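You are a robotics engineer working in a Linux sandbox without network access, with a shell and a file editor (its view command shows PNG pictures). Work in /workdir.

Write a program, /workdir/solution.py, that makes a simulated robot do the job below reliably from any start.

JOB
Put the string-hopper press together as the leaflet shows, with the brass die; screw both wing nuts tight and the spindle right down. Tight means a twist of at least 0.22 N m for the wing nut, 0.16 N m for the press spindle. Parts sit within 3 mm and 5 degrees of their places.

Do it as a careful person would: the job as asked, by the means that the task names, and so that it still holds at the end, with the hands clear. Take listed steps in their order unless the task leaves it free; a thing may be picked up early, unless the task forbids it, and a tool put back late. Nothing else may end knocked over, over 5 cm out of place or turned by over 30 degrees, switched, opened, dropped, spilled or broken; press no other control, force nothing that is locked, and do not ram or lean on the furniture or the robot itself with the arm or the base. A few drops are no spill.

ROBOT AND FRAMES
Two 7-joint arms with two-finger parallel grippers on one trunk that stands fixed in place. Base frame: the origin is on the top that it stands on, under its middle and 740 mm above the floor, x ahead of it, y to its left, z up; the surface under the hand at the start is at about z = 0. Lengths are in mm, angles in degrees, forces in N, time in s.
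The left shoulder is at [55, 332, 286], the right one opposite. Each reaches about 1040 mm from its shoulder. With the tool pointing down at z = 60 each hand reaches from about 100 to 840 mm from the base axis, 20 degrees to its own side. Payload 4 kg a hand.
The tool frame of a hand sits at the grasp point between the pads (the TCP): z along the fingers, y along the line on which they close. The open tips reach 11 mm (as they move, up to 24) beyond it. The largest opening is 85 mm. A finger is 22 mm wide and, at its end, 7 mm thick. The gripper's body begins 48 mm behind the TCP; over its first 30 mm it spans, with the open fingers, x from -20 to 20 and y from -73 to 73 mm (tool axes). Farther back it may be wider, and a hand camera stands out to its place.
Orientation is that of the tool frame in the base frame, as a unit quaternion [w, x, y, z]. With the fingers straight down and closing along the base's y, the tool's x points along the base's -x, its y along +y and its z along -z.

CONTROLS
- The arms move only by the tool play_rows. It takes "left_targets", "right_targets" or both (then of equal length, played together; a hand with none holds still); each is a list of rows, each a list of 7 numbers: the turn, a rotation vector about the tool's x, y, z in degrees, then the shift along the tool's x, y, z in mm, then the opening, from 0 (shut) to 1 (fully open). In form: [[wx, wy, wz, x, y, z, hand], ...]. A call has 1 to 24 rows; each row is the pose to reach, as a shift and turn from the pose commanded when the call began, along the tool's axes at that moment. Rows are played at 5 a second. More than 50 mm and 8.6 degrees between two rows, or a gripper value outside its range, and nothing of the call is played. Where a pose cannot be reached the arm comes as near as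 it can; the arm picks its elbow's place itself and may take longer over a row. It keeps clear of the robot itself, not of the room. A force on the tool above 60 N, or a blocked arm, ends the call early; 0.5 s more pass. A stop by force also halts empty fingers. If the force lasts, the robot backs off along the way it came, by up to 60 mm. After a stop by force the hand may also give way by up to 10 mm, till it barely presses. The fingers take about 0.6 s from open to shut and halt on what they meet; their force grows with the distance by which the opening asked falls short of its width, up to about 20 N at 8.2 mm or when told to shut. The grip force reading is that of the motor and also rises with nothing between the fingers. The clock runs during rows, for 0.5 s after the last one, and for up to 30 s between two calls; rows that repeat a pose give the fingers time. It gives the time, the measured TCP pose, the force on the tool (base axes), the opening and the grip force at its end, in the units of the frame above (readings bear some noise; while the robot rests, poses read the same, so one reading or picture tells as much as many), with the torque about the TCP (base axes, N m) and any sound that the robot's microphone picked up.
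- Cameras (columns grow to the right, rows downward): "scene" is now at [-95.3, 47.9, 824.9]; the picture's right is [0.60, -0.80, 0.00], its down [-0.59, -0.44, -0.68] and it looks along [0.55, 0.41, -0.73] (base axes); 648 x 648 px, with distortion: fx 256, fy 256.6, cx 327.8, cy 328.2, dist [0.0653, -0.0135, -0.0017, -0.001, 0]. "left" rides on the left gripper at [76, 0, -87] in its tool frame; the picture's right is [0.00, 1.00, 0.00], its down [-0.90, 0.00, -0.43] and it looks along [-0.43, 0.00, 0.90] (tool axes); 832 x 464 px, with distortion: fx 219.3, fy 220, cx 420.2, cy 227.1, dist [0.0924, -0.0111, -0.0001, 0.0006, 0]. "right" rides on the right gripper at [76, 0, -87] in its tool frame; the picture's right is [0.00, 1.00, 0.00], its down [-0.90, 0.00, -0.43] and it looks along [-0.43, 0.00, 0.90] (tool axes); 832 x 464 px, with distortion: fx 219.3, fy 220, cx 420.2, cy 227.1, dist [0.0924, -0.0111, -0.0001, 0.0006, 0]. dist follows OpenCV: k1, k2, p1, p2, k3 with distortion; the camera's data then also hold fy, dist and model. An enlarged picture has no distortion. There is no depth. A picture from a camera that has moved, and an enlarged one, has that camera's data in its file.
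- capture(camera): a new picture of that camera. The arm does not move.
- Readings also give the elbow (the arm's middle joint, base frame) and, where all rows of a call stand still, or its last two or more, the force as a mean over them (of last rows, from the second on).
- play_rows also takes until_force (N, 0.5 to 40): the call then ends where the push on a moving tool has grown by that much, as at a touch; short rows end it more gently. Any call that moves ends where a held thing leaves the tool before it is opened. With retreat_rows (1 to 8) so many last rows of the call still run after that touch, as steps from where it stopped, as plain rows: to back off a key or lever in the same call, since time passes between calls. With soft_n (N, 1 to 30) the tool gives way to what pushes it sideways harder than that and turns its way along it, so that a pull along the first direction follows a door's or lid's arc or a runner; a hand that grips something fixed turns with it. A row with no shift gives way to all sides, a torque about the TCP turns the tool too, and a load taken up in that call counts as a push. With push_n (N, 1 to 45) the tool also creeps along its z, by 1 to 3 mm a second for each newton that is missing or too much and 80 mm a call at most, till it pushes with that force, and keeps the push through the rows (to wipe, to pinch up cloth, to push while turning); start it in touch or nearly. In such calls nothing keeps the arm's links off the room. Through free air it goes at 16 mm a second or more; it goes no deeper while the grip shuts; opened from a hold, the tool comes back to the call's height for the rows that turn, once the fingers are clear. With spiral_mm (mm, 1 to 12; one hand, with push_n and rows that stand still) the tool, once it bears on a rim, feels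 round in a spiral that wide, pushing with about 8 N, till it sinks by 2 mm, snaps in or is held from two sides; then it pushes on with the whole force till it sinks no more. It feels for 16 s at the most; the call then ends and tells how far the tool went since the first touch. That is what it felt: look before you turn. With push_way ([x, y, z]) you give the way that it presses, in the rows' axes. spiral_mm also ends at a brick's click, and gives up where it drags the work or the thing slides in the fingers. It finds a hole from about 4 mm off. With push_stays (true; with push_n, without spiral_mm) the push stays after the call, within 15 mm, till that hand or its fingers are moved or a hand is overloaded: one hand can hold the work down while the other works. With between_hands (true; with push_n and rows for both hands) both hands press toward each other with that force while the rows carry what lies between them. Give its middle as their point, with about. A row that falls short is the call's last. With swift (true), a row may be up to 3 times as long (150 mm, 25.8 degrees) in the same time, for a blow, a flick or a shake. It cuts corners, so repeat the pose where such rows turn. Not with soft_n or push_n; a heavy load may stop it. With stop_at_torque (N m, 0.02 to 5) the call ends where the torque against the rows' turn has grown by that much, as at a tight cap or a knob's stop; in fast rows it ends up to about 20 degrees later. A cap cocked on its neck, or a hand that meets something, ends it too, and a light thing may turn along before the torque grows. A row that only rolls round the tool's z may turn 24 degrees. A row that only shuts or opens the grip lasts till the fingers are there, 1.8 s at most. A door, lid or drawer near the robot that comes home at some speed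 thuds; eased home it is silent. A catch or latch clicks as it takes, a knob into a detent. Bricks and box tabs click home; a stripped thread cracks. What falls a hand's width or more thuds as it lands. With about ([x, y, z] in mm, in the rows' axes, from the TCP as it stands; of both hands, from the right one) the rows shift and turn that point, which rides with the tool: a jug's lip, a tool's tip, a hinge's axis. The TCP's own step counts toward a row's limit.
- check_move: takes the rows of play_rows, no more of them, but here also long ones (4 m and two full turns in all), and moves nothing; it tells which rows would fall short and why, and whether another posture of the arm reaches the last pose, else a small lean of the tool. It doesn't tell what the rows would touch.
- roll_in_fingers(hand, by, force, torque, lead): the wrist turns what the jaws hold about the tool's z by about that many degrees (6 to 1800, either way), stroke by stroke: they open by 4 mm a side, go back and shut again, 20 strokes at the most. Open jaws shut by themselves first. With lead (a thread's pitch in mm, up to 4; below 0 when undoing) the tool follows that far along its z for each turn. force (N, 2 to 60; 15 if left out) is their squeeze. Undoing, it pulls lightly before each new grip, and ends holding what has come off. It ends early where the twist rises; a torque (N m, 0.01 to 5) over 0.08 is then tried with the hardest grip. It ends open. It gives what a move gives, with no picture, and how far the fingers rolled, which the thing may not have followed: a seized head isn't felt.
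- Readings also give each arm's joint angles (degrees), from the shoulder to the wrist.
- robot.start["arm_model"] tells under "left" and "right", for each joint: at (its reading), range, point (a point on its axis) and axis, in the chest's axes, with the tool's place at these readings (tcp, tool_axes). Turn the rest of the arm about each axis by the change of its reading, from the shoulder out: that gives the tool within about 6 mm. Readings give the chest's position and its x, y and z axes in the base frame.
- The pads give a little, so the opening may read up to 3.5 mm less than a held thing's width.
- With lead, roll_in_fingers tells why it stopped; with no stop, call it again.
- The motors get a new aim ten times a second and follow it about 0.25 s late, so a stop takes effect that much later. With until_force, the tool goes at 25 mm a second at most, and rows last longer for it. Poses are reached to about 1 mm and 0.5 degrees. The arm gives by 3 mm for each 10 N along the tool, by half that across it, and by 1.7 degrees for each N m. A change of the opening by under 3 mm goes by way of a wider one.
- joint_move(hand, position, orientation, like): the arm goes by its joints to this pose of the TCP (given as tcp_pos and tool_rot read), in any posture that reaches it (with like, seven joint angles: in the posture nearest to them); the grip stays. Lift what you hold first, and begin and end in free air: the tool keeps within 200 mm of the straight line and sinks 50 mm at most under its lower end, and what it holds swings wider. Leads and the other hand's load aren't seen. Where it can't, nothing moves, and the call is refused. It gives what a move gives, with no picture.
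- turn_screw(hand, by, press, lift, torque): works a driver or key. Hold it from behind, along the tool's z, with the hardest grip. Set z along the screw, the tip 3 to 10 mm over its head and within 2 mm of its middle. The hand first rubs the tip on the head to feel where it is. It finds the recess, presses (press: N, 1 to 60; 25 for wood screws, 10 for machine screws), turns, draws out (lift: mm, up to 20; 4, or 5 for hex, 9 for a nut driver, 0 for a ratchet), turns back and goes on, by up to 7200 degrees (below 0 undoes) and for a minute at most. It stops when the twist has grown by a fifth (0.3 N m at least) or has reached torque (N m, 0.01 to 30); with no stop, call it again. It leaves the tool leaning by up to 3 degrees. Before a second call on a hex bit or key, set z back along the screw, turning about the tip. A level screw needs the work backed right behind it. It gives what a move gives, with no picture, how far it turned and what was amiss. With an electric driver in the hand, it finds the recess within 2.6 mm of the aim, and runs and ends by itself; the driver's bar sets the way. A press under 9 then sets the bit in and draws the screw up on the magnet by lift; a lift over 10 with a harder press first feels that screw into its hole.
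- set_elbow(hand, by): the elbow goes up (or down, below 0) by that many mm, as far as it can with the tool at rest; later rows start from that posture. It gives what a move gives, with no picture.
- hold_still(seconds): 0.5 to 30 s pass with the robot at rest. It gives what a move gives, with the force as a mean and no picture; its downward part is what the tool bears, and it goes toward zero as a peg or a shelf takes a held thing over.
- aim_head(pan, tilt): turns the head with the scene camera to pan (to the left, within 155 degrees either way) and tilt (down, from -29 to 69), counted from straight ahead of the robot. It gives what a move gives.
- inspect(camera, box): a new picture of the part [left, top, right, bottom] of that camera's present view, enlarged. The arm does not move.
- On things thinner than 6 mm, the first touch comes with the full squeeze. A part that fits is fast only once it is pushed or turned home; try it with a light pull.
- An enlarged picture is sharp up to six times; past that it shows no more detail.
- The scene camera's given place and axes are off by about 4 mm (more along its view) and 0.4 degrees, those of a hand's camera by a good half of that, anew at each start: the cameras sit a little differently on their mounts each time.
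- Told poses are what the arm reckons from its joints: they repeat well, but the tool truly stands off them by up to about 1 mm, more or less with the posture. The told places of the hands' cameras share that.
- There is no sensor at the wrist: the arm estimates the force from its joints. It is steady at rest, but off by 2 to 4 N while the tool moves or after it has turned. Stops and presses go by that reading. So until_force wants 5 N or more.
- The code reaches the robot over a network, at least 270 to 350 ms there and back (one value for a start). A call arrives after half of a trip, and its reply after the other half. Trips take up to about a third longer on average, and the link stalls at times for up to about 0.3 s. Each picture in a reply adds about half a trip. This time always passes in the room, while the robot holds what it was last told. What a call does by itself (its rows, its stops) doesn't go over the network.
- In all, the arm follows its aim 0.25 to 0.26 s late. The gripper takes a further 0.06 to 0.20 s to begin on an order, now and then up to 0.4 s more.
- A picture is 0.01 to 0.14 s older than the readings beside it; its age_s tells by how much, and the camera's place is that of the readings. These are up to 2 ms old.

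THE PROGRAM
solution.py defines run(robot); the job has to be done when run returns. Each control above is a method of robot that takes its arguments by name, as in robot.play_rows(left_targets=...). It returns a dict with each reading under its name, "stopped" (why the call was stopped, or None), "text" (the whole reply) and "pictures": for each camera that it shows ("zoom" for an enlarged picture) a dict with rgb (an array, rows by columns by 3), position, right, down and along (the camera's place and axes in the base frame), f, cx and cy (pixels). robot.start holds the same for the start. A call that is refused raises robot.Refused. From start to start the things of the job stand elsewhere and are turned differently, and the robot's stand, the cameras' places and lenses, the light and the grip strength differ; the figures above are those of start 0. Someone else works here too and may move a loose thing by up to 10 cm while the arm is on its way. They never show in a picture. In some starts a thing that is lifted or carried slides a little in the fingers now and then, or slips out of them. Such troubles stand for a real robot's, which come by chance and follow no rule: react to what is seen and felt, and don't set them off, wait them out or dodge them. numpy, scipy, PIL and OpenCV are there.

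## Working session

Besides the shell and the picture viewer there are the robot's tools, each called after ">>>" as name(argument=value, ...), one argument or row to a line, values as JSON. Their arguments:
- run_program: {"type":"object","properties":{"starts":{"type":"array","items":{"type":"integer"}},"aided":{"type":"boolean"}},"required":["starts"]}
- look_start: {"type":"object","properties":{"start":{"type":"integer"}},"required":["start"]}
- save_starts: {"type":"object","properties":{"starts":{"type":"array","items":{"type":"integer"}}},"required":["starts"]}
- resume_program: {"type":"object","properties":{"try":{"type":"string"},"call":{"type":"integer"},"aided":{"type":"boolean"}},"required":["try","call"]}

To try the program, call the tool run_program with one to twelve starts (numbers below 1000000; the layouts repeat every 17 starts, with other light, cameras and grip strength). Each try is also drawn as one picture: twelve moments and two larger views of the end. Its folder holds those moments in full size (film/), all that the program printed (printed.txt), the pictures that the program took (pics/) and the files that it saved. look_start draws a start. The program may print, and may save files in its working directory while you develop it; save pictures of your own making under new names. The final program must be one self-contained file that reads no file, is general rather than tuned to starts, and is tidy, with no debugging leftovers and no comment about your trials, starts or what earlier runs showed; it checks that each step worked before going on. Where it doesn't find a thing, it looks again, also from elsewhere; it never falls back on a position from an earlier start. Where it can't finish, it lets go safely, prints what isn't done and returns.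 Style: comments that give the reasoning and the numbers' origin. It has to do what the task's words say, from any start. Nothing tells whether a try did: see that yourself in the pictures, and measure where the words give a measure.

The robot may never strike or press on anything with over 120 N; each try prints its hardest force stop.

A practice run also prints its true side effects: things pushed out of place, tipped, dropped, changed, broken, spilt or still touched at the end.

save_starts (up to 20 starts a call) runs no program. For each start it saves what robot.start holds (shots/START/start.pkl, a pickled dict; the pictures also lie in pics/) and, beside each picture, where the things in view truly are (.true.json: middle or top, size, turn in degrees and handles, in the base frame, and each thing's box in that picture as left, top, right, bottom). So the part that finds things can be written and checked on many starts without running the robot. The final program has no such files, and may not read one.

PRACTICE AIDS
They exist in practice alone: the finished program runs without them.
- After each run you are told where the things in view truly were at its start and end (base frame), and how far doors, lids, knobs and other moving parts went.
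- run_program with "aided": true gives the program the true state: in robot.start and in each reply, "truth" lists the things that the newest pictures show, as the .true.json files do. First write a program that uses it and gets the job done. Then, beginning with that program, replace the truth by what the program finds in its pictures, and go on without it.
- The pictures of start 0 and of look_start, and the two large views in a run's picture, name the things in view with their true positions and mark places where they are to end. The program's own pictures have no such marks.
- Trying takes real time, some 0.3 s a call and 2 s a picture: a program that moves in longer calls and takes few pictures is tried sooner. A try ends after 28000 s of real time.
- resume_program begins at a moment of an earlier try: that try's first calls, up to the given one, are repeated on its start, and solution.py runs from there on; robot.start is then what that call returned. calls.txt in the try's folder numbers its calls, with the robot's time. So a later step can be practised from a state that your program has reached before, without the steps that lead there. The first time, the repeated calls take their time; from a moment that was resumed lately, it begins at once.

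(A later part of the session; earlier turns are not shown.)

```bash
cd /workdir; cat src/h_things.py | sed -n 1,132p; sed -n 375,404p runs/052_start333/log.txt | grep -v '\. play\|\. hold\|\. set_' | cut -c1-330; grep -n "def hand_boxes" -A32 src/*.py | cut -d- -f3- | cut -c1-110
```

```text
# ---------------------------------------------------------------------------------------------
# The things of the job: how each can lie, how it can be held and where it goes.
# ---------------------------------------------------------------------------------------------

Grasp = namedtuple("Grasp", "pose width cost")  # the tool's pose in the frame of the part
FINGER_PLAY = 14.0  # how much wider than a part the fingers are as they come and go
HEADINGS = np.array([turn(z=angle) for angle in range(0, 360, 15)])
LOOK_ALIKES = {DIE: [BARREL], BARREL: [DIE]}  # from above, both are brass rings
# A flat part may fall with one end up on something. Fits make up for 14 degrees more or less.
PROPPED_UP = {shape: [turn(y=28) @ turn(x=roll) for roll in range(0, 360, step)]
              for shape, step in ((DIE, 180), (BRIDGE, 90))}
MAKESHIFT = 8.0  # the cost of a grasp in which a part may turn any way as the fingers close


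def crossings(points, boxes, direction, margins=0.0):
    """Where the line through each point enters and leaves each box grown by the margin."""
    direction = np.where(np.abs(direction) < 1e-6, 1e-6, direction)
    middle = (boxes.mean(1) - points[:, None]) / direction
    half = (np.ptp(boxes, axis=1) / 2 + np.reshape(margins, (-1, 1, 1))) / np.abs(direction)
    return (middle - half).max(2), (middle + half).min(2)


def grasps_from(shape, frame, width, cost=0.0):
    """Grasps that close along the frame's y and reach down its z as far as its origin, with the
    tool leaning by any angle at which the hand stays off the shape; the straight one first."""
    for lean in sorted(range(-90, 91, 15), key=abs):
        # The frame's z crosses the pads 7 mm behind their tips, toward their lower corner.
        pose = (turn(y=lean) @ turn(x=180)
                @ shift(-np.clip(lean / 6, -5, 5), 0, 7 - tips_ahead(width)))
        pose = frame @ shift(z=-apply(pose, corners_of(hand_boxes(width)[0]))[:, 2].min()) @ pose
        points = apply(inverse(pose), shape.points)
        enter, leave = crossings(points, hand_boxes(width + 1), Z)
        if not np.any((enter < leave) & (leave > -1) & (enter < 20)):
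            yield Grasp(pose, width, cost)
            if not np.allclose(frame[:2, 2:], 0):  # else the part's symmetry gives this one
                yield Grasp(pose @ turn(z=180), width, cost)


def resting(shape, orientation):
    """The pose in which the shape, turned like this, touches the table under the origin."""
    x, y, _ = apply(orientation, shape.middle)
    return shift(-x, -y, -shape.foot(orientation)) @ orientation


def pinch_of_lying(shape, orientation, point, cost):
    """The pinch, for grasps_from, that reaches down to the table at a point of the lying shape."""
    rest = resting(shape, orientation)
    points, x = apply(rest, shape.points), apply(rest, point)[0]
    across = points[np.abs(points[:, 0] - x) < 11, 1]
    return inverse(rest) @ shift(x, (across.min() + across.max()) / 2), np.ptp(across), cost


def makeshift_grasps(part):
    """Grasps from all sides of a part as it lies, good only for getting it out of a corner."""
    shape = part.shape
    ends = spread_out(shape.points, 3 if shape.radius > 50 else 2)
    points = [shape.middle, *(0.6 * ends + 0.4 * shape.middle)]
    pinches = [pinch_of_lying(shape, turned @ part.pose, point, MAKESHIFT)
               for point in points for turned in HEADINGS]
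    widest = max(44, min(width for _, width, _ in pinches) + 8)  # a nut may be held any way round
    return [grasp for pinch in pinches if pinch[1] < widest for grasp in grasps_from(shape, *pinch)]


class Thing:
    """rests: the ways it can lie, the usual one first; it may be set down in the first `steady`
    of them. pinches: frames and widths for grasps_from. seat: its place in the stand's frame.
    Counted up from there, entry is the height at which it meets the press, guided that from which
    on it may be let go, and loose that at which it stays until it is screwed on by its pitch.
    least_match: from which match of its edges on a sighting is believed."""

    def __init__(self, shape, rests, pinches=(), seat=np.eye(4), entry=0.0, guided=0.0, loose=0.0,
                 pitch=0.0, steady=None, least_match=0.55):
        self.shape, self.name, self.least_match = shape, shape.name, least_match
        self.rests = [resting(shape, orientation) for orientation in rests]
        self.steady_rests = self.rests[:steady]
        self.grasps = [grasp for pinch in pinches for grasp in grasps_from(shape, *pinch)]
        self.symmetries = np.array([turn(z=angle) for angle in range(0, 360, shape.period or 15)])
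        self.seat, self.pitch = seat, pitch
        self.entry, self.guided, self.loose = entry, guided, loose
        self.pose = None  # where it is taken to be
        self.found = False  # whether a picture has confirmed that
        self.turned = 0.0  # how far it has been screwed on
        self.mounted = False

    @property
    def missing(self):
        """Whether it has been seen before, and may have fallen or been moved since."""
        return self.pose is not None and not self.found

    def possible_rests(self):
        propped_up = PROPPED_UP.get(self.shape, []) if self.missing else []
        return self.rests + [resting(self.shape, orientation) for orientation in propped_up]


def things_in_order():
    """The stand, then the parts in the order of the leaflet."""
    upright, sideways, upside_down = np.eye(4), turn(y=90), turn(y=180)
    # A fallen nut lies on its body, mostly with one wing down, or leans or stands on both wings.
    fallen_nut = [*(turn(x=90) @ turn(z=roll) for roll in (22, -22, 0)), turn(x=121), upside_down]
    # It is taken by the tips of its wings. These slide on pads that are 22 degrees askew to them,
    # so the hand tilts by half of that, with the lower finger on the table.
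    wing_tips = [(shift(z=19) @ turn(z=askew) @ turn(x=-90) @ turn(z=90) @ shift(z=-5.5), 41.5, 4)
                 for askew in (11, -11)]
    wing_tips += [pinch_of_lying(NUT, turn(z=90) @ way, 19 * Z, 4) for way in fallen_nut[2:]]
    # Rests, seats and heights follow from the shapes; a pitch is how far one turn takes it down.
    # The first pinch of each part ends just above what the part goes into; those off its middle
    # or on a slim spot cost extra. Steel on the grey table shows fainter edges than the rest.
    return [
        Thing(STAND, [upright], least_match=0.42),
        Thing(DIE, [upright, sideways, upside_down],
              [(shift(z=7), 58), (shift(z=14) @ upside_down, 58)], shift(z=66), entry=6),
        Thing(BARREL, [upright, sideways],
              [(shift(z=28), 51), (shift(z=28) @ upside_down, 51)], shift(z=69), entry=13),
        Thing(PISTON, [upright, turn(y=100), upside_down],
              [(shift(z=58), 24), (shift(z=24), 24), (shift(z=15) @ upside_down, 44)],
              shift(z=69), entry=56, steady=2),
        Thing(BRIDGE, [upright, sideways, turn(x=90), upside_down],
              [(shift(z=2), 26), (shift(z=14) @ upside_down, 26),
               (shift(16, 0, 2), 26, 3), (shift(z=17.5) @ turn(z=90), 25, 5),
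               *((shift(26, 0, 8) @ turn(x=side) @ shift(z=-8), 16, 3) for side in (90, -90))],
              BRIDGE_SEAT, entry=25, least_match=0.5),
        *(Thing(NUT, [upright, *fallen_nut],
                [*((shift(z=1.5) @ turn(z=askew), 19, abs(askew) / 24) for askew in (0, 24, -24)),
                 (shift(z=12) @ turn(z=90), 41.5, 3), *wing_tips],
                side @ shift(STUD, 0, 185), entry=9, guided=7.5, loose=7.5, pitch=1.25)
          for side in BOTH_SIDES),
        Thing(SPINDLE, [turn(x=lean) for lean in (95.6, 75, 60, 45, 30, 0)],
              [(shift(z=75), 18), (shift(z=14) @ turn(z=90), 13.4),
               *((shift(end, 0, 81) @ turn(x=90) @ shift(z=-7), 18, 3) for end in (21, -21))],
              shift(z=143), entry=48, guided=36, loose=11, pitch=1.75, steady=1, least_match=0.42)]


 369  580.2 mount wing nut checkpoint 369
 371  580.2   next_move -> right w19 c1.0 [170.  385.5  28.3] h112.1 l150.0 => [400.2 335.7  28.7] h81.0 l150.0 False
 371  580.2   change_to right
 380  619.4     pads [ 0.6  0.4 -3.9] [-0.1 -0.  -0.1] 0.84
 380  619.4     pads [ 0.6  0.4 -3.9] [-0.1 -0.  -0.1] 0.84
 380  619.4     pads [ 0.6  0.4 -3.9] [-0.1 -0.  -0.1] 0.84
 380  619.4     pads [ 0.6  0.4 -3.9] [-0.1 -0.  -0.1] 0.84
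 380  619.4     pads [ 0.6  0.4 -3.9] [-0.1 -0.  -0.1] 0.84
 380  619.4     pads [ 0.6  0.4 -3.9] [-0.1 -0.  -0.1] 0.84
 380  619.4     pads [ 0.6  0.4 -3.9] [-0.1 -0.  -0.1] 0.84
 381  619.4     refused right hand would fall short: row 6, 7, 8, 9, 10, 11, 12, 13, 14 (row 6: the arm would meet the other arm; short by 19.0 mm and 3.0 degrees; no clear posture reaches the last pose from here; it does with the tool turned by [-5.0, 12.0, 7.0] degrees about the ba
 382  619.4     refused right hand would fall short: row 16, 17, 18, 19, 20, 21, 22, 23, 24 (row 16: the arm would meet the other arm; short by 11.0 mm and 7.0 degrees; no clear posture reaches the last pose from here; it does with the tool turned by [-5.0, 12.0, 7.0] degrees about t
 382  619.4   next_move -> left w19 c0.0 [158.7 399.   23.1] h-43.9 l120.0 => [454.3 651.7  23.6] h-60.0 l120.0 False
 382  619.4   change_to left
 391  639.0     refused left hand would fall short: row 18, 19, 20 (row 18: the arm would meet the robot's body; short by 9.0 mm and 6.0 degrees; no clear posture reaches the last pose from here; it does with the tool turned by [-5.0, 5.0, -13.0] degrees about the base axes)
 394  639.0   next_move -> left w41.5 c4 [176.7 402.9  30. ] h-122.9 l150.0 => [450.7 652.1  30.5] h-49.0 l150.0 False
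 394  639.0   pick wing nut w41.5 [176.7 402.9  30. ] h-122.9 l150.0
src/c_parts.py:58:def hand_boxes(width):
    """Boxes round the hand (lowest and highest corner, tool frame). The two pads come first;
    the first ten boxes are those in front of the hand's camera."""
    y, tip = width / 2, tips_ahead(width)
    finger = [((-11, y, tip - 37.5), (11, y + 7, tip)),
              ((-8, y + 7, tip - 42), (8, y + 14, tip - 6)),
              ((-19.5, min(y + 2, y / 3 + 7), -53), (19.5, y + 13, tip - 38.5)),
              ((-14, y, -53), (14, max(y + 32, y / 2 + 50), tip - 44.5))]
    fingers = [np.sort(np.array(box) * [1, side, 1], axis=0) for box in finger for side in (1, -1)]
    links_palm_and_wrist = [((-x, -y, back), (x, y, front)) for x, y, back, front in (
        (14, max(66, y + 32), -89, -53), (20, 42, -98, -53), (15, 20, -53, -46),
        (37.5, 14, -360, -97), (28, 28, -360, -97), (14, 37.5, -360, -97))]
    cameras = [((-54, -16, -119), (-28, 16, -80)), ((36, -14, -125), (62, 14, -99)),
               ((61, -14, -114), (96, 14, -80)), ((36, -46, -166), (73, 46, -127))]
    return np.array(fingers + links_palm_and_wrist + cameras)


def corners_of(boxes):
    highest = np.array(list(itertools.product((False, True), repeat=3)))
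    return np.where(highest, boxes[..., 1:, :], boxes[..., :1, :])
```

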